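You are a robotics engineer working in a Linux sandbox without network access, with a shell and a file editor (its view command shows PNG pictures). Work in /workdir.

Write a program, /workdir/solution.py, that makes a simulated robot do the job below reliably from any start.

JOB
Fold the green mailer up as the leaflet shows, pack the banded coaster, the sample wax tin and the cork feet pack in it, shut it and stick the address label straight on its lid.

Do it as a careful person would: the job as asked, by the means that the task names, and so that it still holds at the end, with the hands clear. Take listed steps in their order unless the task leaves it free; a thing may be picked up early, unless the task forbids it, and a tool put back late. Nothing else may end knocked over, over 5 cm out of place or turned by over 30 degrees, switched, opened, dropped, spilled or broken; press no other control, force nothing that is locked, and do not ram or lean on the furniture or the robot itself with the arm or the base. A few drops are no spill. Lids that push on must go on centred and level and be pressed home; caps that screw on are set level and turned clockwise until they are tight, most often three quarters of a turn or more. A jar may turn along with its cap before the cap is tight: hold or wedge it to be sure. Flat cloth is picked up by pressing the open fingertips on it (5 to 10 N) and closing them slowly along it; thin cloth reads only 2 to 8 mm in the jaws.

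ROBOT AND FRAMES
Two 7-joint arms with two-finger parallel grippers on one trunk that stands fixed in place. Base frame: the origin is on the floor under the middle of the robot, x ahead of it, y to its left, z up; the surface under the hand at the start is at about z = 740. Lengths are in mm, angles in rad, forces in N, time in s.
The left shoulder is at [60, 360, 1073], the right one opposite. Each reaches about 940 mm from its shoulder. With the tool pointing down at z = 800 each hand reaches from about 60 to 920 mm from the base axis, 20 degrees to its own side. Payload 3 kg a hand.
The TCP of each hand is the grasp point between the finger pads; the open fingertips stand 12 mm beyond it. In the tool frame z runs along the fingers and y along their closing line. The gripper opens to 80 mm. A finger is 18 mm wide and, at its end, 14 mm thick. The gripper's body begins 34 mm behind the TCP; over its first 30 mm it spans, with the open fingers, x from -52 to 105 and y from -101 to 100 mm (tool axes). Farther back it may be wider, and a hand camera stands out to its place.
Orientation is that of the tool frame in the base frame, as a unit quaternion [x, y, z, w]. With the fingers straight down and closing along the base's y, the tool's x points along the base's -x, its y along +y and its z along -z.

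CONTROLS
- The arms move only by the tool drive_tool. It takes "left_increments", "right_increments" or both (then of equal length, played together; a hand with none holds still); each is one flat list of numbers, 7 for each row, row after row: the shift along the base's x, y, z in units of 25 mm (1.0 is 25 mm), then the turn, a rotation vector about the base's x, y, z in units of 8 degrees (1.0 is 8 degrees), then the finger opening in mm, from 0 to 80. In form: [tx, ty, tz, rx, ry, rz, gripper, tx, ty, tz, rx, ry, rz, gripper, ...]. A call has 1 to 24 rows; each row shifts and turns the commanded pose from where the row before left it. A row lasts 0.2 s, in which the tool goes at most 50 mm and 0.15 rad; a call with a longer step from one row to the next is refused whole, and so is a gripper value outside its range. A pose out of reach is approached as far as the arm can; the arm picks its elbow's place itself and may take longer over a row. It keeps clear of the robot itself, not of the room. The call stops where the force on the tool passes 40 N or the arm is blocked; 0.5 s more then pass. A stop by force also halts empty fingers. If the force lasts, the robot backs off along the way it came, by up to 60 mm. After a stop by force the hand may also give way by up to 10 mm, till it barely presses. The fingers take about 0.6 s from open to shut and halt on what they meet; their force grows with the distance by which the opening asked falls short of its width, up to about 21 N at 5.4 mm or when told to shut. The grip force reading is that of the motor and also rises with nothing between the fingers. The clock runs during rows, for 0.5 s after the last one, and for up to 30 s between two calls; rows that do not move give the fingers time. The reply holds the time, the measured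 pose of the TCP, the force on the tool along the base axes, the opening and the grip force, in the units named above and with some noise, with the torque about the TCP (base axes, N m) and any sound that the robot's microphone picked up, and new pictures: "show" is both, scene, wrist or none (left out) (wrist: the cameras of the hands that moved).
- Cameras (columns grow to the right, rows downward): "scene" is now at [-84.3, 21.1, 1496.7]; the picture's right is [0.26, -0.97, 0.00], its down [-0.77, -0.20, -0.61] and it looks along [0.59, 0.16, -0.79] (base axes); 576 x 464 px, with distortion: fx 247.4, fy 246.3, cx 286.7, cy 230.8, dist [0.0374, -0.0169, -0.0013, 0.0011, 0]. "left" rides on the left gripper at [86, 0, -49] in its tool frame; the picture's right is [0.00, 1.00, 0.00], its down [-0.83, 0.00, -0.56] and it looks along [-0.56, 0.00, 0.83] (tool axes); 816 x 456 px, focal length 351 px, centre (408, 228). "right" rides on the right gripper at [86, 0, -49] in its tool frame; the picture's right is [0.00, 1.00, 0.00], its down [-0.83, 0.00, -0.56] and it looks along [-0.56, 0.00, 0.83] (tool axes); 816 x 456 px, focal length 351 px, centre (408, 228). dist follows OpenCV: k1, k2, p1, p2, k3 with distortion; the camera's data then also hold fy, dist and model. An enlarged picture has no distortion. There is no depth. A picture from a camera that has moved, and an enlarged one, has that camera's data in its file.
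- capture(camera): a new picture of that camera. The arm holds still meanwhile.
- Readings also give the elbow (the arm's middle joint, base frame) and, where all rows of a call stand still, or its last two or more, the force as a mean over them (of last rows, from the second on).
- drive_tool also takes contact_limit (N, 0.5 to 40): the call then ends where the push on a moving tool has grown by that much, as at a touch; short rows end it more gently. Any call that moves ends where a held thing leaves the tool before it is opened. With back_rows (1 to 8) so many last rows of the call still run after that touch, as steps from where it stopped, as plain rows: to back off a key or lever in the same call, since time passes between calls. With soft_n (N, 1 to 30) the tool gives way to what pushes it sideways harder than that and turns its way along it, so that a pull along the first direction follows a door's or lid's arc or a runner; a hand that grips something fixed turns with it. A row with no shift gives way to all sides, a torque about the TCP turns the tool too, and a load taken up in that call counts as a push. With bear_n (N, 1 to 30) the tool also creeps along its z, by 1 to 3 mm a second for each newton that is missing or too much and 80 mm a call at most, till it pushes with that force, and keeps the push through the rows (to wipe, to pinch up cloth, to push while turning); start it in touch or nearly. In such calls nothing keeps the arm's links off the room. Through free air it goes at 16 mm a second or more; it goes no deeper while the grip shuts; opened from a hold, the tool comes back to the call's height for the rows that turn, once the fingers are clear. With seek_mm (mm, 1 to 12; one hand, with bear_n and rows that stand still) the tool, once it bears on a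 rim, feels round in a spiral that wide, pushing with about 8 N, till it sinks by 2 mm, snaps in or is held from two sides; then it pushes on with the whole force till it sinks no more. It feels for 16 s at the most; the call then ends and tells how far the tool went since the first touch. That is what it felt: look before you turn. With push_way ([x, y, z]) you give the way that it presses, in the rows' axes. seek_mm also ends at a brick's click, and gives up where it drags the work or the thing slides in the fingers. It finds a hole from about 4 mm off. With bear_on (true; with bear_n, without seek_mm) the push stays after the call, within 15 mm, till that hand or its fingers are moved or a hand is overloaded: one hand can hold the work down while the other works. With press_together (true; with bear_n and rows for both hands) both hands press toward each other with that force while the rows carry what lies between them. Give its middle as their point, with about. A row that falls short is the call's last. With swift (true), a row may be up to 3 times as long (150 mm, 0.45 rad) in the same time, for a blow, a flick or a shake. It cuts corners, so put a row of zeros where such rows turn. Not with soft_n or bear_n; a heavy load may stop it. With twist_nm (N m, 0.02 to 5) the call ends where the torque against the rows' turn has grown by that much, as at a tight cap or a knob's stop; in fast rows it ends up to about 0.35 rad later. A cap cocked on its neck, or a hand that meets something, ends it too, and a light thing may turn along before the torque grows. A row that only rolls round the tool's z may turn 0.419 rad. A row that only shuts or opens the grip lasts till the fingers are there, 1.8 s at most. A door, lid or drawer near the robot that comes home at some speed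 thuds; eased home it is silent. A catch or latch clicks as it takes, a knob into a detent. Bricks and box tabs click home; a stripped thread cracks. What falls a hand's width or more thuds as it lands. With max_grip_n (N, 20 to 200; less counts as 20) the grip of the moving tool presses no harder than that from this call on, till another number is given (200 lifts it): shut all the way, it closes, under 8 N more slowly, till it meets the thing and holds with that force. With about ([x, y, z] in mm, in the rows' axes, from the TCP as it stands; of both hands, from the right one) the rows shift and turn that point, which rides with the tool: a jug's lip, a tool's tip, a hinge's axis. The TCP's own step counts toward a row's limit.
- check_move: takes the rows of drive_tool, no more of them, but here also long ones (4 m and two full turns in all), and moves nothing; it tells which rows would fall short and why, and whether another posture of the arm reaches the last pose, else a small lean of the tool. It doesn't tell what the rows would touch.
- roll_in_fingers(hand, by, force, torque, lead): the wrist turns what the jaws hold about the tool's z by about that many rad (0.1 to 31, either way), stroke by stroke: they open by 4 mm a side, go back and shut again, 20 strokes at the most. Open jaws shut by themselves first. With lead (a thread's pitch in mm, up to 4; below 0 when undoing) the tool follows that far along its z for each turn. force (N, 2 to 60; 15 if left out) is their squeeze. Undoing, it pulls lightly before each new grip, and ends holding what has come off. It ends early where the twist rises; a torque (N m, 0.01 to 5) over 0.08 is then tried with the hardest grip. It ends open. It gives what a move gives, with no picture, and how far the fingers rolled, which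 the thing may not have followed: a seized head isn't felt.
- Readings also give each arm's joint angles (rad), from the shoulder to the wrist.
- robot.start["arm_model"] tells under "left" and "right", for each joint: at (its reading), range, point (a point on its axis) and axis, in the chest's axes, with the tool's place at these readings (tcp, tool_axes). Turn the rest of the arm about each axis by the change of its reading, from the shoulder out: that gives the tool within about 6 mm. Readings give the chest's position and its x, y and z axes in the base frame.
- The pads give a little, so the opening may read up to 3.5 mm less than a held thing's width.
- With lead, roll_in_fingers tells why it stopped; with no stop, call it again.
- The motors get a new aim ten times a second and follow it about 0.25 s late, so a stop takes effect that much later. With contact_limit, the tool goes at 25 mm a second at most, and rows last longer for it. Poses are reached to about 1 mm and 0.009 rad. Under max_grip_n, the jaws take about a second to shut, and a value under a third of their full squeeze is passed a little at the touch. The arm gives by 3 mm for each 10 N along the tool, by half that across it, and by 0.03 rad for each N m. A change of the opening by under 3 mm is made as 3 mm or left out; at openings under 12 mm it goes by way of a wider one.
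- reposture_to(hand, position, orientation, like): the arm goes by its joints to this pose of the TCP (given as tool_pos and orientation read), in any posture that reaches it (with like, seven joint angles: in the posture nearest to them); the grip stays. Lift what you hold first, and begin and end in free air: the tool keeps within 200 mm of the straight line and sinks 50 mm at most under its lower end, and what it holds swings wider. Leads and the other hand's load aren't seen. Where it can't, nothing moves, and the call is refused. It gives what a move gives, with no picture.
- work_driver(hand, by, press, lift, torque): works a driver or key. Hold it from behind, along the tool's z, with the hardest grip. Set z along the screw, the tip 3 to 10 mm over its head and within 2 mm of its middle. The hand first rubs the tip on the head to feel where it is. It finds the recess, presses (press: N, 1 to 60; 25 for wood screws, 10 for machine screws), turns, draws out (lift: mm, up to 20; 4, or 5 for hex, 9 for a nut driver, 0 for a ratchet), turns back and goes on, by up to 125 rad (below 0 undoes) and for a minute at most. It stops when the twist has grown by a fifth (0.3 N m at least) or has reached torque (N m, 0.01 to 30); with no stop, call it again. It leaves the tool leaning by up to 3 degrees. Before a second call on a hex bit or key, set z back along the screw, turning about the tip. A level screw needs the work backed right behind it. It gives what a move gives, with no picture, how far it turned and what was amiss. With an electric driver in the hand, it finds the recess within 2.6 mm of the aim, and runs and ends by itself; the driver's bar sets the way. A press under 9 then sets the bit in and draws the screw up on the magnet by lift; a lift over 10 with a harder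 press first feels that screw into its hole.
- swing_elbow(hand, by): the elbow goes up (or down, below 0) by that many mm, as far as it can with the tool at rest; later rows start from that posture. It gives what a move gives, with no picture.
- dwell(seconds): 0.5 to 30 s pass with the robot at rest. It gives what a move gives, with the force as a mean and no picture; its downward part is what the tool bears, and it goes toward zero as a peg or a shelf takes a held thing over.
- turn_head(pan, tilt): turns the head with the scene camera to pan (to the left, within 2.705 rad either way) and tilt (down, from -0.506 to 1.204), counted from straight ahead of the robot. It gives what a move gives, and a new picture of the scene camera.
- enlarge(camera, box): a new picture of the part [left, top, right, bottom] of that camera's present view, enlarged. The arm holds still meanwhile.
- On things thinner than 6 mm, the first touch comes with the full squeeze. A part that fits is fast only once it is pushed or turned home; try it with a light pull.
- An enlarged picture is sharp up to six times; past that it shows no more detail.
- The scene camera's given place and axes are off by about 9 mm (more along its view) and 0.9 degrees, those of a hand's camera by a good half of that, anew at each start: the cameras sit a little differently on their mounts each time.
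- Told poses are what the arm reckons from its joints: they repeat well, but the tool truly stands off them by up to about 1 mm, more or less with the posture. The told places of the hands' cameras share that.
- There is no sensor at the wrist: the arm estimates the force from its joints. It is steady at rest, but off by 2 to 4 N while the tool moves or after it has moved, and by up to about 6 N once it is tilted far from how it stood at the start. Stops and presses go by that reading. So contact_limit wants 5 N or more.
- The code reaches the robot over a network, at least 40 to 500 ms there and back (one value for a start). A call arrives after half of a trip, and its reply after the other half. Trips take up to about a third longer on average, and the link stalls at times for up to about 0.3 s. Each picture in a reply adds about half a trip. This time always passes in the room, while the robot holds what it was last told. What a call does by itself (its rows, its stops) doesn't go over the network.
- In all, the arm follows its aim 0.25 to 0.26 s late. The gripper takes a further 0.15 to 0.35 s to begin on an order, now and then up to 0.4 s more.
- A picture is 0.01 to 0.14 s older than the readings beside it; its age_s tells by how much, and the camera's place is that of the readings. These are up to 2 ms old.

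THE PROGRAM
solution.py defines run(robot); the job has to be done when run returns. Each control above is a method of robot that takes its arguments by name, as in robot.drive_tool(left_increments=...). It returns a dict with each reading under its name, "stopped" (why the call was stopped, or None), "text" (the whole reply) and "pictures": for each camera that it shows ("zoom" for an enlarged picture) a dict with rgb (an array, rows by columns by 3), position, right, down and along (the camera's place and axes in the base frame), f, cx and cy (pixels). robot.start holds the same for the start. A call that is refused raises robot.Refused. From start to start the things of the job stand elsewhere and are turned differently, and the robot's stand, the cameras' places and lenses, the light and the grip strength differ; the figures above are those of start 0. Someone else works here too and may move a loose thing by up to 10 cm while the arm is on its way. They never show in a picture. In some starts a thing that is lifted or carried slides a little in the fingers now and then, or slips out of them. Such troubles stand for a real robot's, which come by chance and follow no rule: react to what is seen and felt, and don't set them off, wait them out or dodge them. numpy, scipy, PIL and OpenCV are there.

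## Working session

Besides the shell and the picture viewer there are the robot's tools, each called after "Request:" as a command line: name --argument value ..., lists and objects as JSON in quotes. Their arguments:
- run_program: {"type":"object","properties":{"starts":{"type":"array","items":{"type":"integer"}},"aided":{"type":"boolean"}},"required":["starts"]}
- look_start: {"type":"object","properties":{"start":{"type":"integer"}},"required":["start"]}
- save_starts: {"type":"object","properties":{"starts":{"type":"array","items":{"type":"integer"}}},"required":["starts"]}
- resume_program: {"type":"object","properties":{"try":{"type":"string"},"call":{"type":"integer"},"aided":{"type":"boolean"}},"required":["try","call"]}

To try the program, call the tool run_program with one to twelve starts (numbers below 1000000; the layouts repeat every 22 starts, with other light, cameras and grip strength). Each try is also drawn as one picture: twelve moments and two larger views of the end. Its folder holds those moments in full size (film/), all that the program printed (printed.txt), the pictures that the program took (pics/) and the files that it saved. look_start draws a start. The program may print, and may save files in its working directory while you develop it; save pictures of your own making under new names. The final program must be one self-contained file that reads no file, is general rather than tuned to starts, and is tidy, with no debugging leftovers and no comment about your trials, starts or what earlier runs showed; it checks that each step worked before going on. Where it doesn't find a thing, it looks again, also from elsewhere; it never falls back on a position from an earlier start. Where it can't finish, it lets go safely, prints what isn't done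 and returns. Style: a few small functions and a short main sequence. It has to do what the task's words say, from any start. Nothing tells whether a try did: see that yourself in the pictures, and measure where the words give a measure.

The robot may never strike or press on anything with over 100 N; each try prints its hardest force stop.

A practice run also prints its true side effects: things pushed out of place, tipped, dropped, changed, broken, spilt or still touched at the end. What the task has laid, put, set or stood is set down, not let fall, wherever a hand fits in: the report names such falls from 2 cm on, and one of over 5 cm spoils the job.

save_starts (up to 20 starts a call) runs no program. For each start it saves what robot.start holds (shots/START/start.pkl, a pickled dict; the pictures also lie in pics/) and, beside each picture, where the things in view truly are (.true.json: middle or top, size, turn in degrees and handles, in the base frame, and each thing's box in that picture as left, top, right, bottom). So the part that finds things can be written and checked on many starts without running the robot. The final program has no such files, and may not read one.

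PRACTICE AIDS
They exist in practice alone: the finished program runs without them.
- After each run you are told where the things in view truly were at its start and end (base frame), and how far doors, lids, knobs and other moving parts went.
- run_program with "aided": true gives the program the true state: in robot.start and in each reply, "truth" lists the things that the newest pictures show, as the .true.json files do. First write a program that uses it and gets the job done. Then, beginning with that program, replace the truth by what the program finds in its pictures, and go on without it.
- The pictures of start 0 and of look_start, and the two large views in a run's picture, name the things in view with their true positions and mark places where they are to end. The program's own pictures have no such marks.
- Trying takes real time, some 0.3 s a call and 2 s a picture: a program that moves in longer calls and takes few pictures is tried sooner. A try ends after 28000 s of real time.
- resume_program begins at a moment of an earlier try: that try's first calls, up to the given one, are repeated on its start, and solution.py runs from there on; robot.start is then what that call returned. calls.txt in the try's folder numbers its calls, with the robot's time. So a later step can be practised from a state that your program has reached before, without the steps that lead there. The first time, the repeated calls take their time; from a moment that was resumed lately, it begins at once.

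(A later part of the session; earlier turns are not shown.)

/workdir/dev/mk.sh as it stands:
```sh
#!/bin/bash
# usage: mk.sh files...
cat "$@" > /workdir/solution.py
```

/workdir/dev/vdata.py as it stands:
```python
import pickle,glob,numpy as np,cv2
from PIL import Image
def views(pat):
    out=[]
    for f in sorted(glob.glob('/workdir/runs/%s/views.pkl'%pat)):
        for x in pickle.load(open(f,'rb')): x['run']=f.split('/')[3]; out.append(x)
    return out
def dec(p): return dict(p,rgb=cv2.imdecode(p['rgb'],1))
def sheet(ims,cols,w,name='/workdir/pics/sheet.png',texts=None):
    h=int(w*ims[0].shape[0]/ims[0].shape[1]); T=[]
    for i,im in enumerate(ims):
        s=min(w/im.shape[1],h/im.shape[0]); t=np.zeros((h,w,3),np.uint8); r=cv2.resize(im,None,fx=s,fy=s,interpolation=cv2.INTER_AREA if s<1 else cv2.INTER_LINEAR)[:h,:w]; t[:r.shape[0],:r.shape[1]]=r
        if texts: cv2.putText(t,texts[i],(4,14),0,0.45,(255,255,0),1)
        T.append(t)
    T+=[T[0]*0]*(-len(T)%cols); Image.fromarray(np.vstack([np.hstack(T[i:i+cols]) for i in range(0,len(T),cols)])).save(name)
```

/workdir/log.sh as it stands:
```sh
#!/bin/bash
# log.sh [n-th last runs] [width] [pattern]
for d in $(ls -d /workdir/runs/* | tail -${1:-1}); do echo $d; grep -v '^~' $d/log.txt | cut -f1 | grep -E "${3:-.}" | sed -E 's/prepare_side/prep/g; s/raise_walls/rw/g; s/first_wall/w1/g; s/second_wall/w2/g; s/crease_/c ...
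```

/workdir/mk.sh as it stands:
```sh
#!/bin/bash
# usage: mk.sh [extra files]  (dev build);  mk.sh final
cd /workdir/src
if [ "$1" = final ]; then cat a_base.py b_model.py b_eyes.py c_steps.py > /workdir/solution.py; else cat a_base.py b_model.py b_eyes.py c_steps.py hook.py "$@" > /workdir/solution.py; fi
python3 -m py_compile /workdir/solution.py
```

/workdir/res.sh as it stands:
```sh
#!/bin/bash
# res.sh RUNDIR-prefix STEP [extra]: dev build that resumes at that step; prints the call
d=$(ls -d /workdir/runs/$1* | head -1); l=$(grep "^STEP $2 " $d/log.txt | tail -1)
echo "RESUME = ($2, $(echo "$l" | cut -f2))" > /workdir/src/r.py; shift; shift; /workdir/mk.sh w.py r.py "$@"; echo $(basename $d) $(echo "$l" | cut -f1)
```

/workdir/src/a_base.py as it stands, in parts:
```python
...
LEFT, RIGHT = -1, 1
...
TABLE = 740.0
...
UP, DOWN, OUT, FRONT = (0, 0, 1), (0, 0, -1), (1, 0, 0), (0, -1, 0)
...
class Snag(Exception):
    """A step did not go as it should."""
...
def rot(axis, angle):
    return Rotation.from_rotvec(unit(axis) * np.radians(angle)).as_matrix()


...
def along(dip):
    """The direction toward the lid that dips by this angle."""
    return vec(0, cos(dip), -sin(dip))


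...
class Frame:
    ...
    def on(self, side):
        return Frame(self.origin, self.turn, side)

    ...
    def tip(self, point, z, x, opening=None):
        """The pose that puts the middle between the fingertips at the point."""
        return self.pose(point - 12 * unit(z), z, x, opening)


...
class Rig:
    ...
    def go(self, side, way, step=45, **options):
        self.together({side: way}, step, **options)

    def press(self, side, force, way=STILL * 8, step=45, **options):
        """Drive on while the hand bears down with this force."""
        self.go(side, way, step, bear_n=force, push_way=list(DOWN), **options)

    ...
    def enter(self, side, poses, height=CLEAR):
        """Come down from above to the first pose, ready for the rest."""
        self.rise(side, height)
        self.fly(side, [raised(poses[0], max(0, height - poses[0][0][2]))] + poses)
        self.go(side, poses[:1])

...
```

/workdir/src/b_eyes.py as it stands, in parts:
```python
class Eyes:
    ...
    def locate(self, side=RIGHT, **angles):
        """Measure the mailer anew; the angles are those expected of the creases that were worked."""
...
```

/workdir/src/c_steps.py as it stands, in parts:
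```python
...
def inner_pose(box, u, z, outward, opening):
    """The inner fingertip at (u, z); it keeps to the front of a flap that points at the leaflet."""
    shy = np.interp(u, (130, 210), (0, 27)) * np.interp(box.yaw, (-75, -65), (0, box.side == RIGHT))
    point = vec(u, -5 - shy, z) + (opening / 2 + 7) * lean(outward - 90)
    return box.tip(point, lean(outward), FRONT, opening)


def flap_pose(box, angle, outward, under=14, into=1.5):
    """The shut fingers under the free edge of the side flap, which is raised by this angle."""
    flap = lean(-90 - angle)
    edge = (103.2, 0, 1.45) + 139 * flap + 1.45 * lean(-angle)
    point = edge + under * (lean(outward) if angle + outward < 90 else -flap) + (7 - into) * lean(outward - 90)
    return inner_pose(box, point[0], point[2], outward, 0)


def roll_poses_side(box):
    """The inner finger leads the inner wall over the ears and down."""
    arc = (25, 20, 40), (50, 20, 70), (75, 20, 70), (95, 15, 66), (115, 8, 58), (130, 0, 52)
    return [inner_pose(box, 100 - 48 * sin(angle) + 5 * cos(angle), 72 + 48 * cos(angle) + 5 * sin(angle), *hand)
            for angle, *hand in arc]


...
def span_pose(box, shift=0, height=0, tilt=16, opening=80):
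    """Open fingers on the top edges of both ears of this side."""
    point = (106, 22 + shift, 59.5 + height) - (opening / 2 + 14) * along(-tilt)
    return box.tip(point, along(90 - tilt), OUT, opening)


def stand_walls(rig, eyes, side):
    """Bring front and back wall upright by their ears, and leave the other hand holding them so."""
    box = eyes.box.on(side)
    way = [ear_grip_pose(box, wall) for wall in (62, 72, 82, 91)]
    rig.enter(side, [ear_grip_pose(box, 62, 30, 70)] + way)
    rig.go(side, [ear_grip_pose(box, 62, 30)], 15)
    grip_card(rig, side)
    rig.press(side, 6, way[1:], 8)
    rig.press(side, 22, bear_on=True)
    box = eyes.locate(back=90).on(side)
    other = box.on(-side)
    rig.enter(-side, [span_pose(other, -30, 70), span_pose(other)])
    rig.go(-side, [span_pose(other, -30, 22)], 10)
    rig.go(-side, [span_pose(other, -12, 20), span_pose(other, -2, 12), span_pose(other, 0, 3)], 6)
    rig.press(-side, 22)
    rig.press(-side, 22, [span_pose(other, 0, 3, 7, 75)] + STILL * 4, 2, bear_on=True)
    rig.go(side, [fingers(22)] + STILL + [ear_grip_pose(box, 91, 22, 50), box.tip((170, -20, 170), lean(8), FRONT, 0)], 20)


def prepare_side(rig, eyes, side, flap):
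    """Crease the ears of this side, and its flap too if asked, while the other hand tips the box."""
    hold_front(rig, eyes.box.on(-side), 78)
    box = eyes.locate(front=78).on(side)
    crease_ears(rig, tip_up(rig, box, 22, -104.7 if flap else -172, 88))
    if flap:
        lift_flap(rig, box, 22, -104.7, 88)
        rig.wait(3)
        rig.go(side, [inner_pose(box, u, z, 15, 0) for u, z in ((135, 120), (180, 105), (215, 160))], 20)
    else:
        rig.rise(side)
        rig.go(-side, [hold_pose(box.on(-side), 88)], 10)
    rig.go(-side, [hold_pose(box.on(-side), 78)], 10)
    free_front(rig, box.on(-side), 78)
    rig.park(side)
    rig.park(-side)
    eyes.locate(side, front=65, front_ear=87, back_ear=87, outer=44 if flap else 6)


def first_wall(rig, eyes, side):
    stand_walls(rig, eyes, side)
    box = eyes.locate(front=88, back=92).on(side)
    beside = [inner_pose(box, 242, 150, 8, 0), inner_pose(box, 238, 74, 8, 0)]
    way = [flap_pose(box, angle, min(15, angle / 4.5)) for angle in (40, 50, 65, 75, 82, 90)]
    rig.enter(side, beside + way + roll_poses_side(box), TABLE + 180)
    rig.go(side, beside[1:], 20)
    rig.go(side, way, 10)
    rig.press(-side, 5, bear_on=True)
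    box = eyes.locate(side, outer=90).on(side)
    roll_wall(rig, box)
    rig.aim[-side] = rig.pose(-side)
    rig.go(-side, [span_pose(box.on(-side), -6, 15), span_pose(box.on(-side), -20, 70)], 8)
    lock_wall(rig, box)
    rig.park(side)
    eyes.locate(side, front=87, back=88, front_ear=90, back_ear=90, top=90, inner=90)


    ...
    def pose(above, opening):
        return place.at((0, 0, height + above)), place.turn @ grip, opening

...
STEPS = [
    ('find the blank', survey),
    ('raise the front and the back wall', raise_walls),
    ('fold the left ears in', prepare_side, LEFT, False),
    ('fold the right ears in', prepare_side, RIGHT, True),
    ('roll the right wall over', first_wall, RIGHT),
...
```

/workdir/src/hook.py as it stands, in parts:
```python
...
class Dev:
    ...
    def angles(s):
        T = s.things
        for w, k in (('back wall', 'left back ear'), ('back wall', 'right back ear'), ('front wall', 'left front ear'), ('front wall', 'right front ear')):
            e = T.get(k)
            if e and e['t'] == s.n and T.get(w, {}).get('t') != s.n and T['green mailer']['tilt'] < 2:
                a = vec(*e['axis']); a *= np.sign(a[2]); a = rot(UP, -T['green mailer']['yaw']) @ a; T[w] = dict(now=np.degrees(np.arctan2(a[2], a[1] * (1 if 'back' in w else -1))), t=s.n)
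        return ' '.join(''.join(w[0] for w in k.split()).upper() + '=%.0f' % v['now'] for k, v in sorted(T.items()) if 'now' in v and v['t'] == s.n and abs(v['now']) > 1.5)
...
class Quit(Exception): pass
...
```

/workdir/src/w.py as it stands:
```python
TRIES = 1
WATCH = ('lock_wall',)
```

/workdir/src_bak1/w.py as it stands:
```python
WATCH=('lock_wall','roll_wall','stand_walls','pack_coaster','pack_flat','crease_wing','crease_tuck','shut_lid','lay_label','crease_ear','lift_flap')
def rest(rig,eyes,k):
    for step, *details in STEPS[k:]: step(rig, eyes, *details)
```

```bash
cd /workdir; ./log.sh 1 220
```

```text
/workdir/runs/110_start2
STEP 0 call 5 t=12 survey 
@30 survey locate at [504.02, 67.58, -98.26] err [-15.3  11.   -0.3] mis 3 
STEP 1 call 31 t=50 rw 
@35 rw locate at [488.9, 53.89, -98.09] err [ 0.4 -1.7  0. ] mis 0 
@78 rw locate at [485.75, 54.63, -98.07] err [ 0.4 -0.2 -0.1] mis 0 FW=57 BW=64 
STEP 2 call 79 t=146 prep 
@83 prep locate at [486.07, 54.35, -98.19] err [-0.2 -0.6 -0.1] mis 0 FW77 BW64 
@103 prep locate at [489.29, 52.94, -97.26] err [ 1.1 -0.6  0.7] mis 0 FW=64 BW=64 LFE=87 LBE=88 
STEP 3 call 104 t=205 prep 
@108 prep locate at [489.42, 53.82, -97.01] err [ 1.  -0.8  0.5] mis 0 FW78 BW63 LFE85 LBE89 
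@141 prep locate at [494.18, 56.12, -97.87] err [-1.1  0.  -0.9] mis 332 FW=65 BW=63 LFE=87 LBE=89 RFE=87 RBE=87 ROW=44 
STEP 4 call 142 t=283 w1 
@148 w1/stand_walls locate at [498.38, 59.74, -101.01] err [-2.2 -1.  -1.5] mis 46 FW66 BW92 LFE=87 LBE89 RFE86 RBE89 ROW38 
@157 w1 locate at [497.16, 57.89, -98.91] err [-0.6 -2.1  0.4] mis 304 FW66 BW=87 LFE92(87) LBE89 LOW8(3) RFE=87 RBE=87 ROW=38 
@166 w1 locate at [499.1, 57.02, -98.47] err [ 0.1 -0.6  0.7] mis 384 FW=61 BW=87 LFE90 LBE88 LOW8(3) RFE87 RBE90(84) ROW85 RWT6(0) RIW6(0) 
#170 NOTE w1/roll_wall:2 ['stopped in row 12 (right hand): the force on the tool passed its limit at 47 N (the readings are from after the stop); the commanded pose is now the measured one']
#170 w1/roll_wall:2 | BW=91 FW=64 LBE=90 LFE=92 LOW=8 RFE=93 RIW=80 ROW=90 RWT=18 | [502, 58, 741] -99.0 0 L [-1 -2  3] 75.1 R [0 0 4] 52.4 
SNAG 173 a move was stopped: stopped in row 12 (right hand): the force on the tool passed its limit at 47 N (the readings are from after the stop); the commanded pose is now the measured one | BW=90 FW=64 LBE=90 LFE=92 L
END t=340
```

```bash
cd /workdir; grep -E '^.(14[2-9]|15[0-9]|16[0-9]) ' runs/110_start2/log.txt | cut -f1 | cut -c1-150; cat > dev/look.py <<'E'
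"""look.py RUN call,call,... [cols width]: pictures of logged looks"""
from vdata import *
import sys
V=views(sys.argv[1]+'*'); cs=[int(c) for c in sys.argv[2].split(',')]; ims=[];tx=[]
for x in V:
    if x['call'] in cs:
        for c,p in x['pics']: ims.append(dec(p)['rgb']); tx.append('%d %s'%(x['call'],c))
sheet(ims,int(sys.argv[3]) if len(sys.argv)>3 else 3,int(sys.argv[4]) if len(sys.argv)>4 else 600,texts=tx)
E
cd dev; python3 look.py 110 148,157,166
```

```text
~143 first_wall/stand_walls:4  L [0 1 0] 36.0 R [0 1 0] 0.0 
~144 first_wall/stand_walls:4  L [0 1 0] 36.0 R [ 0  0 -1] 29.9 
~145 first_wall/stand_walls:5  L [0 1 1] 36.0 R [-1  2  0] 29.9 
~146 first_wall/stand_walls:6  L [0 1 1] 36.0 R [0 2 0] 2.7 
~147 first_wall/stand_walls:7  L [0 0 1] 36.0 R [-1  2  0] 2.7 
~148 first_wall/stand_walls:8  L [0 0 0] 36.0 R [ 4 -3 22] 2.7 
@148 first_wall/stand_walls locate at [498.38, 59.74, -101.01] err [-2.2 -1.  -1.5] mis 46 FW66 BW92 LFE=87 LBE89 RFE86 RBE89 ROW38 
~151 first_wall/stand_walls:11  L [0 0 0] 36.0 R [ 3 -1 23] 2.7 
~152 first_wall/stand_walls:11  L [ 1 -1  1] 79.9 R [ 3 -1 23] 2.7 
~153 first_wall/stand_walls:12  L [ 1 -1  1] 79.9 R [ 2  0 22] 2.4 
~154 first_wall/stand_walls:13  L [-3  0  2] 79.9 R [ 2  0 22] 2.4 
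~155 first_wall/stand_walls:14  L [-4 -1 22] 79.9 R [ 2  1 22] 2.4 
~156 first_wall/stand_walls:15  L [-6 -8 22] 74.8 R [ 2  1 22] 2.4 
~157 first_wall/stand_walls:16  L [-5 -8 22] 75.1 R [ 0  1 -1] 0.0 
@157 first_wall locate at [497.16, 57.89, -98.91] err [-0.6 -2.1  0.4] mis 304 FW66 BW=87 LFE92(87) LBE89 LOW8(3) RFE=87 RBE=87 ROW=38 
~161 first_wall:5  L [-2 -5 21] 75.1 R [-1  1 -1] 0.0 
~162 first_wall:5  L [-2 -3 21] 75.1 R [-2  0 -2] 0.0 
~163 first_wall:5  L [-3 -3 23] 75.1 R [0 1 1] 0.0 
~164 first_wall:6  L [-3 -4 22] 75.1 R [ 1  2 -1] 0.0 
~165 first_wall:7  L [-1 -3 21] 75.1 R [ 1 -1 -2] 0.0 
~166 first_wall:8  L [ 0 -2  6] 75.1 R [ 1 -1 -1] 0.0 
@166 first_wall locate at [499.1, 57.02, -98.47] err [ 0.1 -0.6  0.7] mis 384 FW=61 BW=87 LFE90 LBE88 LOW8(3) RFE87 RBE90(84) ROW85 RWT6(0) RIW6(0) 
```

View /workdir/pics/sheet.png

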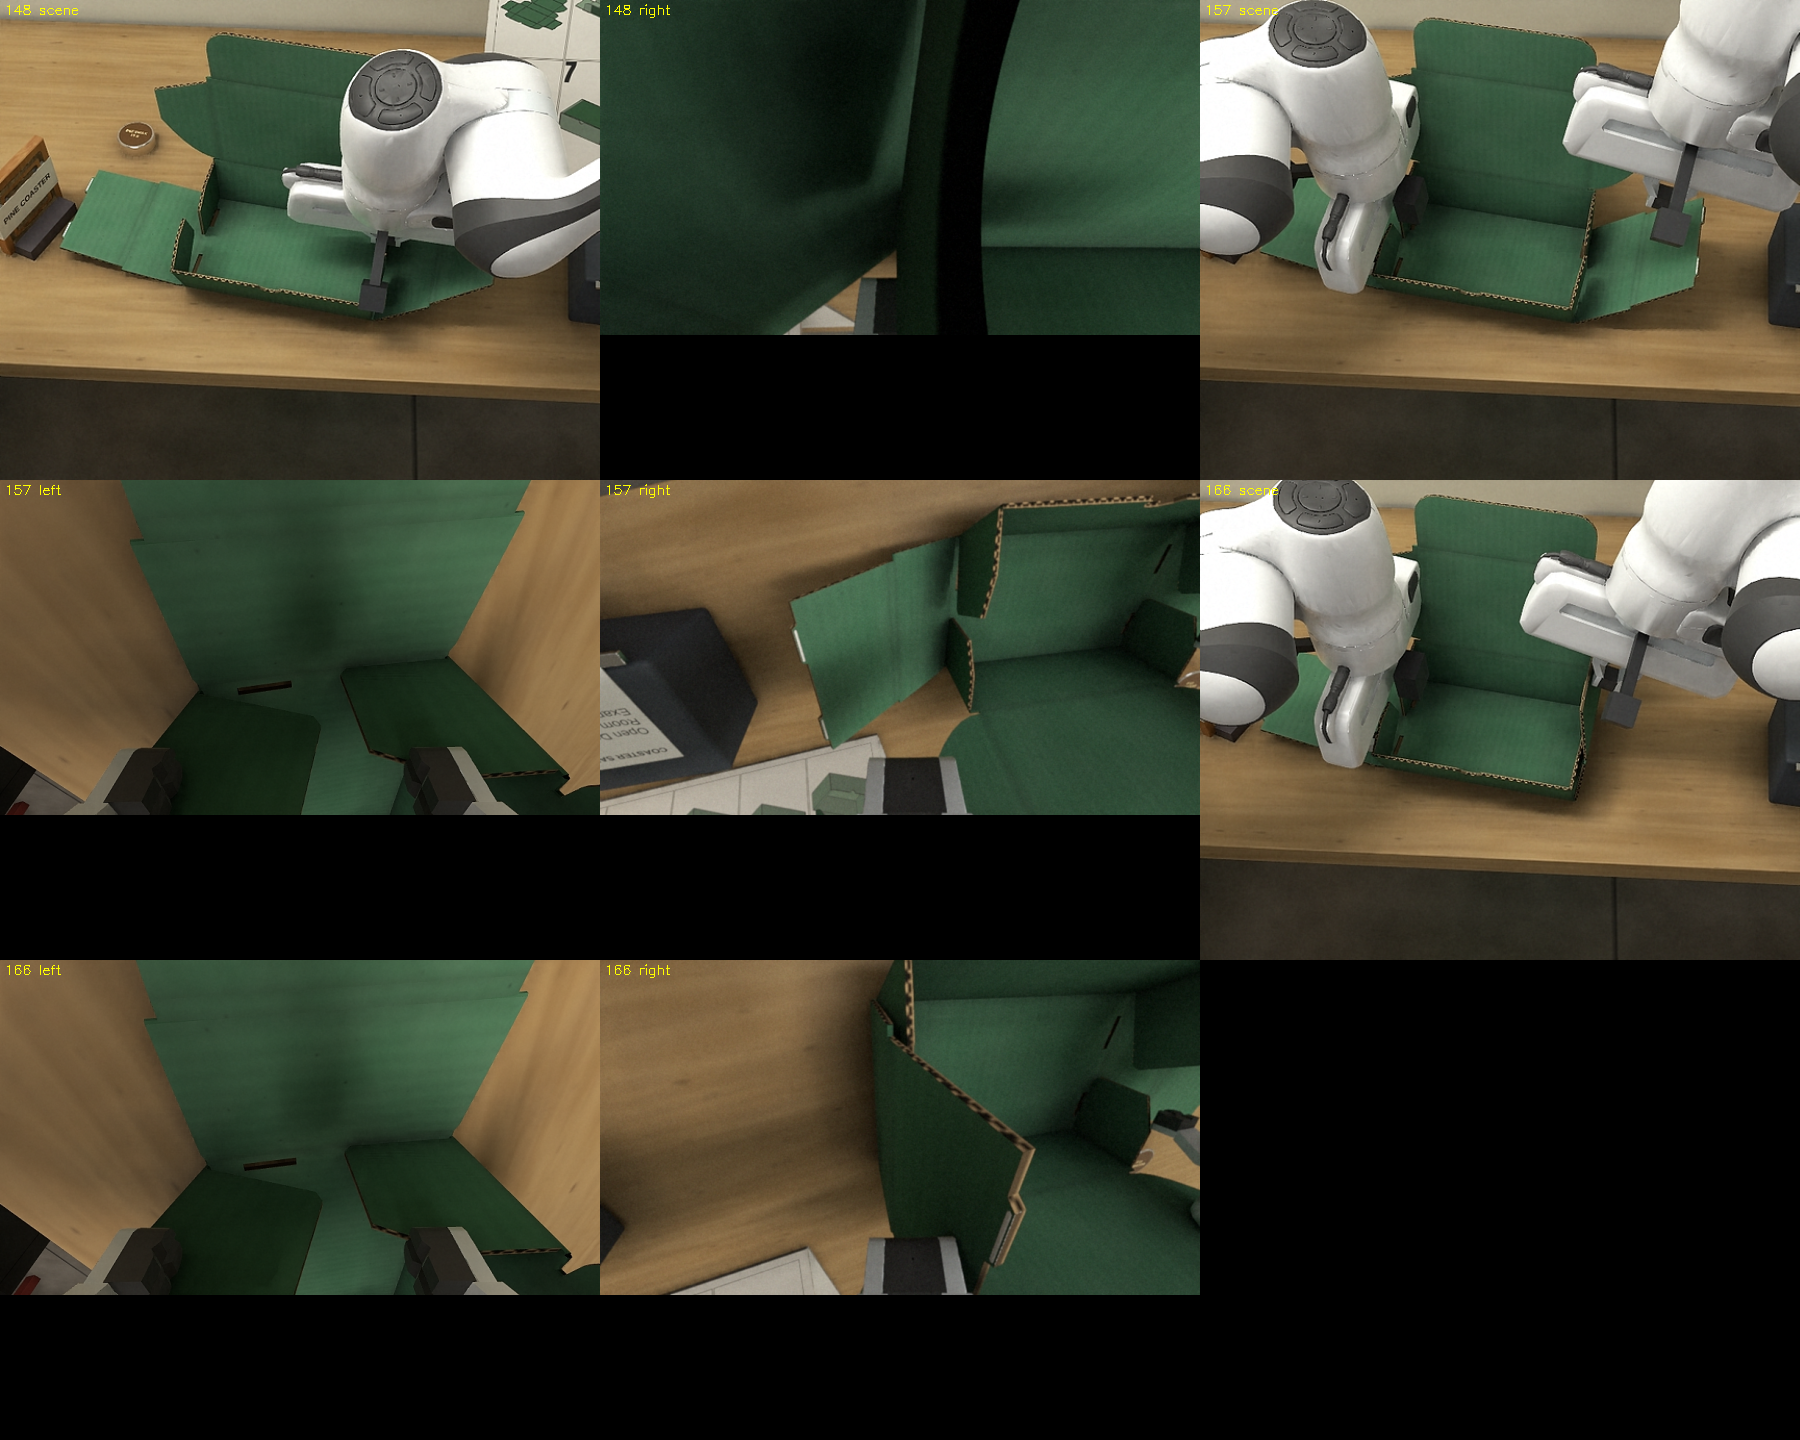

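```bash
cd /workdir; python3 - <<'E'
p='/workdir/src/c_steps.py'; s=open(p).read()
s=s.replace('''    """Open fingers on the top edges of both ears of this side."""
    point = (106, 22 + shift, 59.5 + height) - (opening / 2 + 14) * along(-tilt)
    return box.tip(point, along(90 - tilt), OUT, opening)
''','''    """One fingertip on the top edge of the back ear, the other against the front wall."""
    skew = rot(UP, -10)
    point = (103, 20 + shift, 58.5 + height) - (opening / 2 + 14) * skew @ along(-tilt)
    return box.tip(point, skew @ along(90 - tilt), skew @ OUT, opening)
''')
s=s.replace('''    box = eyes.locate(back=90).on(side)
    other = box.on(-side)
    rig.enter(-side, [span_pose(other, -30, 70), span_pose(other)])
''','''    rig.enter(-side, [span_pose(box.on(-side), -30, 70), span_pose(box.on(-side))])
    other = eyes.locate(-side, back=90, outer=8).on(-side)
''')
s=s.replace("[span_pose(other, 0, 3, 7, 75)]","[span_pose(other, 0, 3, 7, 76)]")
s=s.replace('''    box = eyes.locate(front=88, back=92).on(side)
''','''    box = eyes.locate(front=88, back=92).on(side)
    if eyes.angles['front', 0] < 78:
        raise Snag('the front wall does not stand')
''')
open(p,'w').write(s)
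E
./res.sh 110 4
```

```text
110_start2 STEP 4 call 142 t=283 first_wall
```

Request:
resume_program --try "110_start2" --call 142 --aided true

```text
start 2: the program ran to its end; ended at 335 s after 34 calls; force stops 1, the hardest at 45 N; side effects: pk box right inner is still touched; pk box front is still touched; picture: runs/111_start2/film.png
truly, at the start (base frame, mm): green mailer middle [491.0, 54.0, 741.0], turned -98.0 degrees; banded coaster middle [525.0, 348.0, 791.0], turned -90.0 degrees; green mailer inside top [495.0, 53.0, 743.0], turned -98.0 degrees; sample wax tin middle [662.0, 256.0, 748.0], turned -100.0 degrees; cork feet pack middle [572.0, 501.0, 748.0], turned 42.0 degrees; address label middle [445.0, -299.0, 815.0], turned -97.0 degrees; coaster stand middle [525.0, 348.0, 748.0], turned -113.0 degrees; green mailer left inner wall middle [520.0, 262.0, 741.0], turned to 0.0 degrees (shut 90.0, open 0.0); green mailer right outer wall middle [471.0, -82.0, 741.0], turned to 0.0 degrees (shut 90.0, open 0.0); green mailer right wall top middle [466.0, -118.0, 741.0], turned to 0.0 degrees (shut 90.0, open 0.0); green mailer left wall top middle [515.0, 226.0, 741.0], turned to 0.0 degrees (shut 90.0, open 0.0); green mailer right back ear middle [568.0, -87.0, 741.0], turned to 0.0 degrees (shut 90.0, open 0.0); green mailer right inner wall middle [461.0, -154.0, 741.0], turned to 0.0 degrees (shut 90.0, open 0.0); green mailer right front ear middle [377.0, -60.0, 741.0], turned to -0.0 degrees (shut 90.0, open 0.0); green mailer left outer wall middle [510.0, 189.0, 741.0], turned to 0.0 degrees (shut 90.0, open 0.0); green mailer back wall middle [587.0, 40.0, 741.0], turned to -0.0 degrees (shut 90.0, open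 0.0)
truly, at the end (base frame, mm): green mailer middle [526.0, 103.0, 741.0], turned -99.0 degrees; banded coaster middle [532.0, 374.0, 791.0], turned -103.0 degrees; green mailer inside top [530.0, 103.0, 743.0], turned -99.0 degrees; address label middle [445.0, -299.0, 815.0], turned -97.0 degrees; green mailer right wall top middle [511.0, 9.0, 811.0], turned to 19.6 degrees (shut 90.0, open 0.0); green mailer right inner wall middle [516.0, 43.0, 821.0], turned to 53.4 degrees (shut 90.0, open 0.0); green mailer front wall middle [445.0, 115.0, 770.0], turned to 58.8 degrees (shut 90.0, open 0.0); green mailer right outer wall middle [511.0, 4.0, 775.0], turned to 95.8 degrees (shut 90.0, open 0.0); green mailer left front ear middle [485.0, 213.0, 784.0], turned to 84.6 degrees (shut 90.0, open 0.0); green mailer right front ear middle [456.0, 19.0, 784.0], turned to 102.8 degrees (shut 90.0, open 0.0); green mailer right back ear middle [560.0, 5.0, 781.0], turned to 106.9 degrees (shut 90.0, open 0.0); green mailer left outer wall middle [546.0, 238.0, 746.0], turned to 7.5 degrees (shut 90.0, open 0.0); green mailer left back ear middle [588.0, 195.0, 782.0], turned to 88.9 degrees (shut 90.0, open 0.0); green mailer back wall middle [600.0, 92.0, 773.0], turned to 70.3 degrees (shut 90.0, open 0.0); green mailer left wall top middle [551.0, 274.0, 751.0], turned to 0.1 degrees (shut 90.0, open 0.0); green mailer lid middle [629.0, 88.0, 864.0], turned to 2.6 degrees (shut 90.0, open 0.0)
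truly, parts that move: green mailer left inner wall turns from 90 (shut) to 0 (open) degrees: 0 at the start, 0 to 0.1 on the way, 0.1 at the end; green mailer right outer wall turns from 90 (shut) to 0 (open) degrees: 0 at the start, -1.3 to 95.8 on the way, 95.8 at the end; green mailer right wall top turns from 90 (shut) to 0 (open) degrees: 0 at the start, 0 to 19.6 on the way, 19.6 at the end; green mailer left wall top turns from 90 (shut) to 0 (open) degrees: 0 at the start, 0 to 0.1 on the way, 0.1 at the end; green mailer right back ear turns from 90 (shut) to 0 (open) degrees: 0 at the start, -0.1 to 155 on the way, 106.9 at the end; green mailer right inner wall turns from 90 (shut) to 0 (open) degrees: 0 at the start, 0 to 54.2 on the way, 53.4 at the end; green mailer right front ear turns from 90 (shut) to 0 (open) degrees: -0 at the start, -0 to 149.7 on the way, 102.8 at the end; green mailer left outer wall turns from 90 (shut) to 0 (open) degrees: 0 at the start, -0.2 to 21.2 on the way, 7.5 at the end
```

```bash
cd /workdir; ./log.sh 1 220
```

```text
/workdir/runs/111_start2
STEP 4 call 1 t=285 w1 
@9 w1/stand_walls locate at [497.16, 59.0, -99.11] err [-0.9 -1.  -0.1] mis 0 FW66 BW92 LFE85 LBE=89 LOW=8 RFE86 RBE89 ROW38 
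@17 w1 locate at [497.77, 59.13, -98.78] err [-1.9 -1.  -0.1] mis 0 FW87 BW=91 LFE85 LBE89 LOW8 RFE=87 RBE=87 ROW=37 
@26 w1 locate at [515.04, 89.5, -101.64] err [ 1.1 -1.4 -0.1] mis 4 FW64(86) BW=74 LFE85 LBE89 LOW8 RFE86 RBE89(81) ROW72 RWT3(0) RIW3 
#30 NOTE w1/roll_wall:2 ['stopped in row 15 (right hand): the force on the tool passed its limit at 45 N (the readings are from after the stop); the commanded pose is now the measured one']
#30 w1/roll_wall:2 | BW=71 FW=59 LBE=89 LFE=85 LOW=8 RBE=107 RFE=103 RIW=54 ROW=96 RWT=20 | [526, 103, 741] -99.0 0 L [-1  1  0] 76.2 R [-1  1  4] 51.7 
SNAG 33 a move was stopped: stopped in row 15 (right hand): the force on the tool passed its limit at 45 N (the readings are from after the stop); the commanded pose is now the measured one | BW=70 FW=59 LBE=89 LFE=85 LO
END t=334
```

```bash
cd /workdir; grep -E '^.(1[0-9]|2[0-9]) ' runs/111_start2/log.txt | cut -f1 | cut -c1-150; cd dev; python3 look.py 111 17,26
```

```text
~13 first_wall/stand_walls:11  L [ 1 -1  1] 79.9 R [ 4 -3 22] 2.7 
~14 first_wall/stand_walls:12  L [-1 -3  2] 79.9 R [ 3  0 24] 2.4 
~15 first_wall/stand_walls:13  L [-3 -3 21] 79.9 R [ 3  1 23] 2.4 
~16 first_wall/stand_walls:14  L [-3 -5 21] 76.2 R [ 3  1 22] 2.4 
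~17 first_wall/stand_walls:15  L [-3 -5 22] 76.2 R [-1  1 -2] 0.0 
@17 first_wall locate at [497.77, 59.13, -98.78] err [-1.9 -1.  -0.1] mis 0 FW87 BW=91 LFE85 LBE89 LOW8 RFE=87 RBE=87 ROW=37 
~21 first_wall:7  L [-2 -5 21] 76.2 R [-1  0 -1] 0.0 
~22 first_wall:7  L [-1 -4 19] 76.5 R [-1  1 -2] 0.0 
~23 first_wall:7  L [-3 -6 23] 76.2 R [1 0 0] 0.0 
~24 first_wall:8  L [-3 -6 23] 76.2 R [-1  0  1] 0.0 
~25 first_wall:9  L [0 0 2] 76.2 R [1 0 0] 0.0 
~26 first_wall:10  L [ 0 -1  4] 76.2 R [1 0 0] 0.0 
@26 first_wall locate at [515.04, 89.5, -101.64] err [ 1.1 -1.4 -0.1] mis 4 FW64(86) BW=74 LFE85 LBE89 LOW8 RFE86 RBE89(81) ROW72 RWT3(0) RIW3 
```

View /workdir/pics/sheet.png

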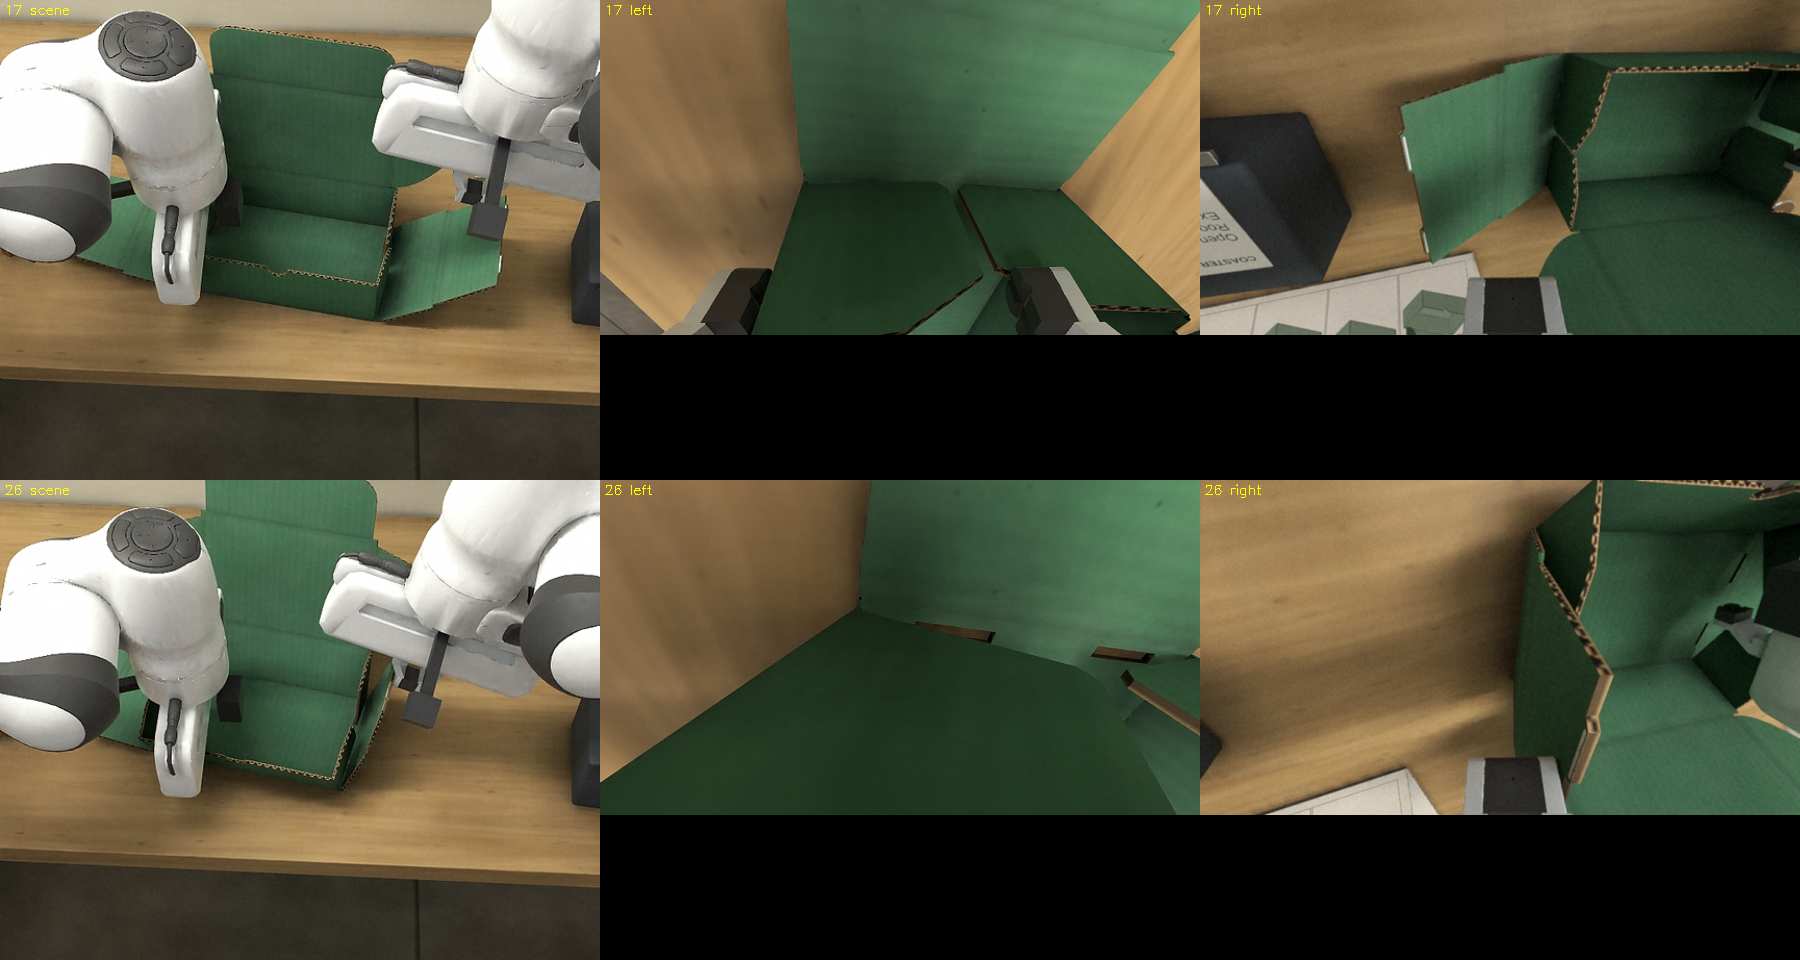

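```bash
cd /workdir; cat > src/t.py <<'E'
WATCH = ('probe',); ZOOM=()
def probe(rig, side, way):
    for p in way: rig.go(side, [p], 10)
def first_wall(rig, eyes, side):
    stand_walls(rig, eyes, side)
    box = eyes.locate(front=88, back=92).on(side)
    beside = [inner_pose(box, 242, 150, 8, 0), inner_pose(box, 238, 74, 8, 0)]
    way = [flap_pose(box, angle, min(15, angle / 4.5)) for angle in (40, 50, 65, 75, 82, 90)]
    rig.enter(side, beside + way + roll_poses_side(box), TABLE + 180)
    rig.go(side, beside[1:], 20)
    probe(rig, side, way)
    raise Quit()
STEPS[4] = ('x', first_wall, RIGHT)
E
./res.sh 110 4 t.py
```

```text
110_start2 STEP 4 call 142 t=283 first_wall
```

Request:
resume_program --try "110_start2" --call 142 --aided true

```text
start 2: the program ran to its end; ended at 331 s after 36 calls; force stops 0; side effects: pk box right inner is still touched; pk box front is still touched; picture: runs/112_start2/film.png
truly, at the start (base frame, mm): green mailer middle [491.0, 54.0, 741.0], turned -98.0 degrees; banded coaster middle [525.0, 348.0, 791.0], turned -90.0 degrees; green mailer inside top [495.0, 53.0, 743.0], turned -98.0 degrees; sample wax tin middle [662.0, 256.0, 748.0], turned -100.0 degrees; cork feet pack middle [572.0, 501.0, 748.0], turned 42.0 degrees; address label middle [445.0, -299.0, 815.0], turned -97.0 degrees; coaster stand middle [525.0, 348.0, 748.0], turned -113.0 degrees; green mailer left inner wall middle [520.0, 262.0, 741.0], turned to 0.0 degrees (shut 90.0, open 0.0); green mailer right outer wall middle [471.0, -82.0, 741.0], turned to 0.0 degrees (shut 90.0, open 0.0); green mailer right wall top middle [466.0, -118.0, 741.0], turned to 0.0 degrees (shut 90.0, open 0.0); green mailer left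 wall top middle [515.0, 226.0, 741.0], turned to 0.0 degrees (shut 90.0, open 0.0); green mailer right back ear middle [568.0, -87.0, 741.0], turned to 0.0 degrees (shut 90.0, open 0.0); green mailer right inner wall middle [461.0, -154.0, 741.0], turned to 0.0 degrees (shut 90.0, open 0.0); green mailer right front ear middle [377.0, -60.0, 741.0], turned to -0.0 degrees (shut 90.0, open 0.0); green mailer left outer wall middle [510.0, 189.0, 741.0], turned to 0.0 degrees (shut 90.0, open 0.0); green mailer back wall middle [587.0, 40.0, 741.0], turned to -0.0 degrees (shut 90.0, open 0.0)
truly, at the end (base frame, mm): green mailer middle [516.0, 93.0, 742.0], turned -102.0 degrees; green mailer inside top [520.0, 93.0, 743.0], turned -102.0 degrees; address label middle [445.0, -299.0, 815.0], turned -97.0 degrees; green mailer right inner wall middle [489.0, -38.0, 844.0], turned to 2.9 degrees (shut 90.0, open 0.0); green mailer left front ear middle [485.0, 205.0, 783.0], turned to 84.7 degrees (shut 90.0, open 0.0); green mailer front wall middle [439.0, 109.0, 771.0], turned to 63.8 degrees (shut 90.0, open 0.0); green mailer right wall top middle [491.0, -30.0, 809.0], turned to 3.2 degrees (shut 90.0, open 0.0); green mailer left outer wall middle [544.0, 227.0, 746.0], turned to 7.3 degrees (shut 90.0, open 0.0); green mailer left back ear middle [582.0, 183.0, 781.0], turned to 89.0 degrees (shut 90.0, open 0.0); green mailer right outer wall middle [493.0, -18.0, 774.0], turned to 71.0 degrees (shut 90.0, open 0.0); green mailer right front ear middle [444.0, 4.0, 783.0], turned to 85.4 degrees (shut 90.0, open 0.0); green mailer right lid wing middle [591.0, -41.0, 867.0], turned to 0.2 degrees (shut 90.0, open 0.0); green mailer right back ear middle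 [541.0, -14.0, 781.0], turned to 89.4 degrees (shut 90.0, open 0.0); green mailer left wall top middle [551.0, 263.0, 750.0], turned to 0.1 degrees (shut 90.0, open 0.0); green mailer back wall middle [589.0, 79.0, 774.0], turned to 72.6 degrees (shut 90.0, open 0.0); green mailer left inner wall middle [558.0, 298.0, 755.0], turned to 0.1 degrees (shut 90.0, open 0.0)
truly, parts that move: green mailer left inner wall turns from 90 (shut) to 0 (open) degrees: 0 at the start, 0 to 0.1 on the way, 0.1 at the end; green mailer right outer wall turns from 90 (shut) to 0 (open) degrees: 0 at the start, 0 to 71 on the way, 71 at the end; green mailer right wall top turns from 90 (shut) to 0 (open) degrees: 0 at the start, 0 to 5.1 on the way, 3.2 at the end; green mailer left wall top turns from 90 (shut) to 0 (open) degrees: 0 at the start, 0 to 0.1 on the way, 0.1 at the end; green mailer right back ear turns from 90 (shut) to 0 (open) degrees: 0 at the start, 0 to 90.2 on the way, 89.4 at the end; green mailer right inner wall turns from 90 (shut) to 0 (open) degrees: 0 at the start, 0 to 4.6 on the way, 2.9 at the end; green mailer right front ear turns from 90 (shut) to 0 (open) degrees: -0 at the start, -0 to 86.1 on the way, 85.4 at the end; green mailer left outer wall turns from 90 (shut) to 0 (open) degrees: 0 at the start, 0 to 8.3 on the way, 7.3 at the end
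```

```bash
cd /workdir; ./log.sh 1 220
```

```text
/workdir/runs/112_start2
STEP 4 call 1 t=285 w1 
@9 w1/stand_walls locate at [495.95, 59.25, -98.79] err [-1.6 -0.9 -0.2] mis 2 FW66 BW92 LFE85 LBE=89 LOW=8 RFE86 RBE90 ROW38 
@17 w1 locate at [496.45, 59.11, -98.53] err [-1.6 -0.9  0.2] mis 0 FW87 BW=91 LFE85 LBE89 LOW8 RFE=87 RBE=87 ROW=37 
#25 w1/probe:1 | BW=92 FW=86 LBE=89 LFE=85 LOW=8 RFE=86 ROW=42 | [498, 57, 741] -99.0 0 L [-3 -4 22] 76.2 R [1 0 0] 0.0 
#27 w1/probe:1 | BW=92 FW=86 LBE=89 LFE=85 LOW=8 RFE=86 ROW=51 | [498, 57, 741] -99.0 0 L [-3 -4 21] 76.2 R [ 0  2 -1] 0.0 
#29 w1/probe:1 | BW=92 FW=86 LBE=89 LFE=85 LOW=8 RBE=90 RFE=86 ROW=65 RWT=2 | [498, 57, 741] -99.0 0 L [-2 -4 22] 76.2 R [ 1  1 -2] 0.0 
#31 w1/probe:1 | FW=85 LBE=89 LFE=85 LOW=8 RBE=90 RFE=86 RIW=5 ROW=64 RWT=5 | [500, 62, 745] -99.0 2 L [-11  -3  20] 76.5 R [22 -1  6] 0.0 
#33 w1/probe:1 | BW=73 FW=64 LBE=89 LFE=85 LOW=7 RBE=90 RFE=86 RIW=3 ROW=68 RWT=3 | [513, 82, 741] -101.0 0 L [0 0 1] 76.2 R [ 1  1 -1] 0.0 
#35 w1/probe:1 | BW=73 FW=64 LBE=89 LFE=85 LOW=7 RBE=89 RFE=85 RIW=3 ROW=71 RWT=3 | [516, 93, 742] -102.0 0 L [0 0 0] 76.2 R [ 0  0 -1] 0.0 
END t=331
```

```bash
cd /workdir; python3 - <<'E'
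p='/workdir/src/c_steps.py'; s=open(p).read()
a=s.index("    beside = [inner_pose(box, 242"); b=s.index("    rig.press(-side, 5, bear_on=True)")
s=s[:a]+'''    rest = min(50, eyes.angles['outer', side] - 2)
    beside = [flap_pose(box, rest, 8, -60, -16), flap_pose(box, rest, 8, 14, -14)]
    way = [flap_pose(box, angle, min(15, angle / 4.5)) for angle in (rest, rest / 2 + 30, 60, 70, 77, 84, 90)]
    rig.enter(side, beside + way + roll_poses_side(box), TABLE + 180)
    rig.go(side, beside[1:], 20)
    rig.go(side, way[:3], 10)
    ease_back_wall(rig, box.on(-side))
    rig.go(side, way[3:], 10)
'''+s[b:]
s=s.replace('''def prepare_side(''','''def ease_back_wall(rig, box):
    """Raise the finger on the back ear a little, so that the flap can pass the lid's wing."""
    position, tool = rig.aim[box.side] = rig.pose(box.side)
    rig.go(box.side, [(position + (0, 0, 1.9), rot(box.turn[:, 0], 2.4) @ tool, None)])


def prepare_side(''')
open(p,'w').write(s)
E
cat > src/w.py <<'E'
TRIES = 1
WATCH = ('lock_wall','ease_back_wall','roll_wall')
E
./res.sh 110 4
```

```text
110_start2 STEP 4 call 142 t=283 first_wall
```

Request:
resume_program --try "110_start2" --call 142 --aided true

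```text
start 2: the program ran to its end; ended at 340 s after 37 calls; force stops 1, the hardest at 41 N; side effects: pk box right inner is still touched; pk box front is still touched; picture: runs/113_start2/film.png
truly, at the start (base frame, mm): green mailer middle [491.0, 54.0, 741.0], turned -98.0 degrees; banded coaster middle [525.0, 348.0, 791.0], turned -90.0 degrees; green mailer inside top [495.0, 53.0, 743.0], turned -98.0 degrees; sample wax tin middle [662.0, 256.0, 748.0], turned -100.0 degrees; cork feet pack middle [572.0, 501.0, 748.0], turned 42.0 degrees; address label middle [445.0, -299.0, 815.0], turned -97.0 degrees; coaster stand middle [525.0, 348.0, 748.0], turned -113.0 degrees; green mailer left inner wall middle [520.0, 262.0, 741.0], turned to 0.0 degrees (shut 90.0, open 0.0); green mailer right outer wall middle [471.0, -82.0, 741.0], turned to 0.0 degrees (shut 90.0, open 0.0); green mailer right wall top middle [466.0, -118.0, 741.0], turned to 0.0 degrees (shut 90.0, open 0.0); green mailer left wall top middle [515.0, 226.0, 741.0], turned to 0.0 degrees (shut 90.0, open 0.0); green mailer right back ear middle [568.0, -87.0, 741.0], turned to 0.0 degrees (shut 90.0, open 0.0); green mailer right inner wall middle [461.0, -154.0, 741.0], turned to 0.0 degrees (shut 90.0, open 0.0); green mailer right front ear middle [377.0, -60.0, 741.0], turned to -0.0 degrees (shut 90.0, open 0.0); green mailer left outer wall middle [510.0, 189.0, 741.0], turned to 0.0 degrees (shut 90.0, open 0.0); green mailer back wall middle [587.0, 40.0, 741.0], turned to -0.0 degrees (shut 90.0, open 0.0)
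truly, at the end (base frame, mm): green mailer middle [521.0, 111.0, 741.0], turned -97.0 degrees; banded coaster middle [528.0, 376.0, 791.0], turned 49.0 degrees; green mailer inside top [525.0, 111.0, 743.0], turned -97.0 degrees; address label middle [445.0, -299.0, 815.0], turned -97.0 degrees; green mailer right wall top middle [508.0, 14.0, 812.0], turned to 21.2 degrees (shut 90.0, open 0.0); green mailer right inner wall middle [513.0, 48.0, 813.0], turned to 68.6 degrees (shut 90.0, open 0.0); green mailer right outer wall middle [508.0, 11.0, 775.0], turned to 93.2 degrees (shut 90.0, open 0.0); green mailer front wall middle [442.0, 121.0, 771.0], turned to 61.5 degrees (shut 90.0, open 0.0); green mailer right front ear middle [455.0, 23.0, 783.0], turned to 98.6 degrees (shut 90.0, open 0.0); green mailer left front ear middle [481.0, 220.0, 783.0], turned to 84.6 degrees (shut 90.0, open 0.0); green mailer left outer wall middle [539.0, 247.0, 746.0], turned to 7.2 degrees (shut 90.0, open 0.0); green mailer left back ear middle [580.0, 205.0, 781.0], turned to 88.9 degrees (shut 90.0, open 0.0); green mailer back wall middle [595.0, 101.0, 773.0], turned to 71.8 degrees (shut 90.0, open 0.0); green mailer lid middle [622.0, 98.0, 865.0], turned to 2.5 degrees (shut 90.0, open 0.0); green mailer left lid wing middle [637.0, 214.0, 866.0], turned to 0.3 degrees (shut 90.0, open 0.0); green mailer tuck flap middle [646.0, 95.0, 954.0], turned to 0.8 degrees (shut 90.0, open 0.0)
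truly, parts that move: green mailer left inner wall turns from 90 (shut) to 0 (open) degrees: 0 at the start, 0 to 0.1 on the way, 0.1 at the end; green mailer right outer wall turns from 90 (shut) to 0 (open) degrees: 0 at the start, 0 to 93.2 on the way, 93.2 at the end; green mailer right wall top turns from 90 (shut) to 0 (open) degrees: 0 at the start, 0 to 21.2 on the way, 21.2 at the end; green mailer left wall top turns from 90 (shut) to 0 (open) degrees: 0 at the start, -0.1 to 0.1 on the way, -0.1 at the end; green mailer right back ear turns from 90 (shut) to 0 (open) degrees: 0 at the start, 0 to 99.8 on the way, 99.8 at the end; green mailer right inner wall turns from 90 (shut) to 0 (open) degrees: 0 at the start, 0 to 68.6 on the way, 68.6 at the end; green mailer right front ear turns from 90 (shut) to 0 (open) degrees: -0 at the start, -0 to 98.6 on the way, 98.6 at the end; green mailer left outer wall turns from 90 (shut) to 0 (open) degrees: 0 at the start, 0 to 8.6 on the way, 7.2 at the end
```

```bash
cd /workdir; ./log.sh 1 220
```

```text
/workdir/runs/113_start2
STEP 4 call 1 t=285 w1 
@9 w1/stand_walls locate at [495.95, 59.25, -98.79] err [-1.6 -0.9 -0.2] mis 2 FW66 BW92 LFE85 LBE=89 LOW=8 RFE86 RBE90 ROW38 
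@17 w1 locate at [496.57, 59.03, -98.51] err [-1.7 -1.  -0. ] mis 0 FW87 BW=91 LFE85 LBE89 LOW8 RFE=87 RBE=87 ROW=37 
#26 w1/ease_back_wall:3 | BW=92 FW=86 LBE=89 LFE=85 LOW=8 RFE=86 ROW=60 | [498, 57, 741] -98.0 0 L [-2 -5 16] 76.2 R [ 0  1 -2] 0.0 
@29 w1 locate at [512.56, 102.26, -99.56] err [-2.9  0.   0.9] mis 392 FW70 BW73 LFE85 LBE89 LOW8 RFE86(76) RBE90(58) ROW66 RWT3(0) 
#33 NOTE w1/roll_wall:2 ['stopped in row 16 (right hand): the force on the tool passed its limit at 41 N (the readings are from after the stop); the commanded pose is now the measured one']
#33 w1/roll_wall:2 | BW=72 FW=61 LBE=89 LFE=85 LOW=7 RBE=100 RFE=98 RIW=68 ROW=93 RWT=21 | [521, 111, 741] -97.0 0 L [1 1 2] 76.2 R [1 0 4] 52.0 
SNAG 36 a move was stopped: stopped in row 16 (right hand): the force on the tool passed its limit at 41 N (the readings are from after the stop); the commanded pose is now the measured one | BW=72 FW=62 LBE=89 LFE=85 LO
END t=339
```

```bash
cd /workdir; python3 - <<'E'
p='/workdir/src/c_steps.py'; s=open(p).read()
s=s.replace('''    position, tool = rig.aim[box.side] = rig.pose(box.side)
    rig.go(box.side, [(position + (0, 0, 1.9), rot(box.turn[:, 0], 2.4) @ tool, None)])
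''','''    position, tool = rig.pose(box.side)
    for height, tilt in ((7, 0), (1.9, 2.4)):
        rig.aim[box.side] = rig.pose(box.side)
        rig.go(box.side, [(position + (0, 0, height), rot(box.turn[:, 0], tilt) @ tool, None)])
''')
open(p,'w').write(s)
E
./res.sh 110 4
```

```text
110_start2 STEP 4 call 142 t=283 first_wall
```

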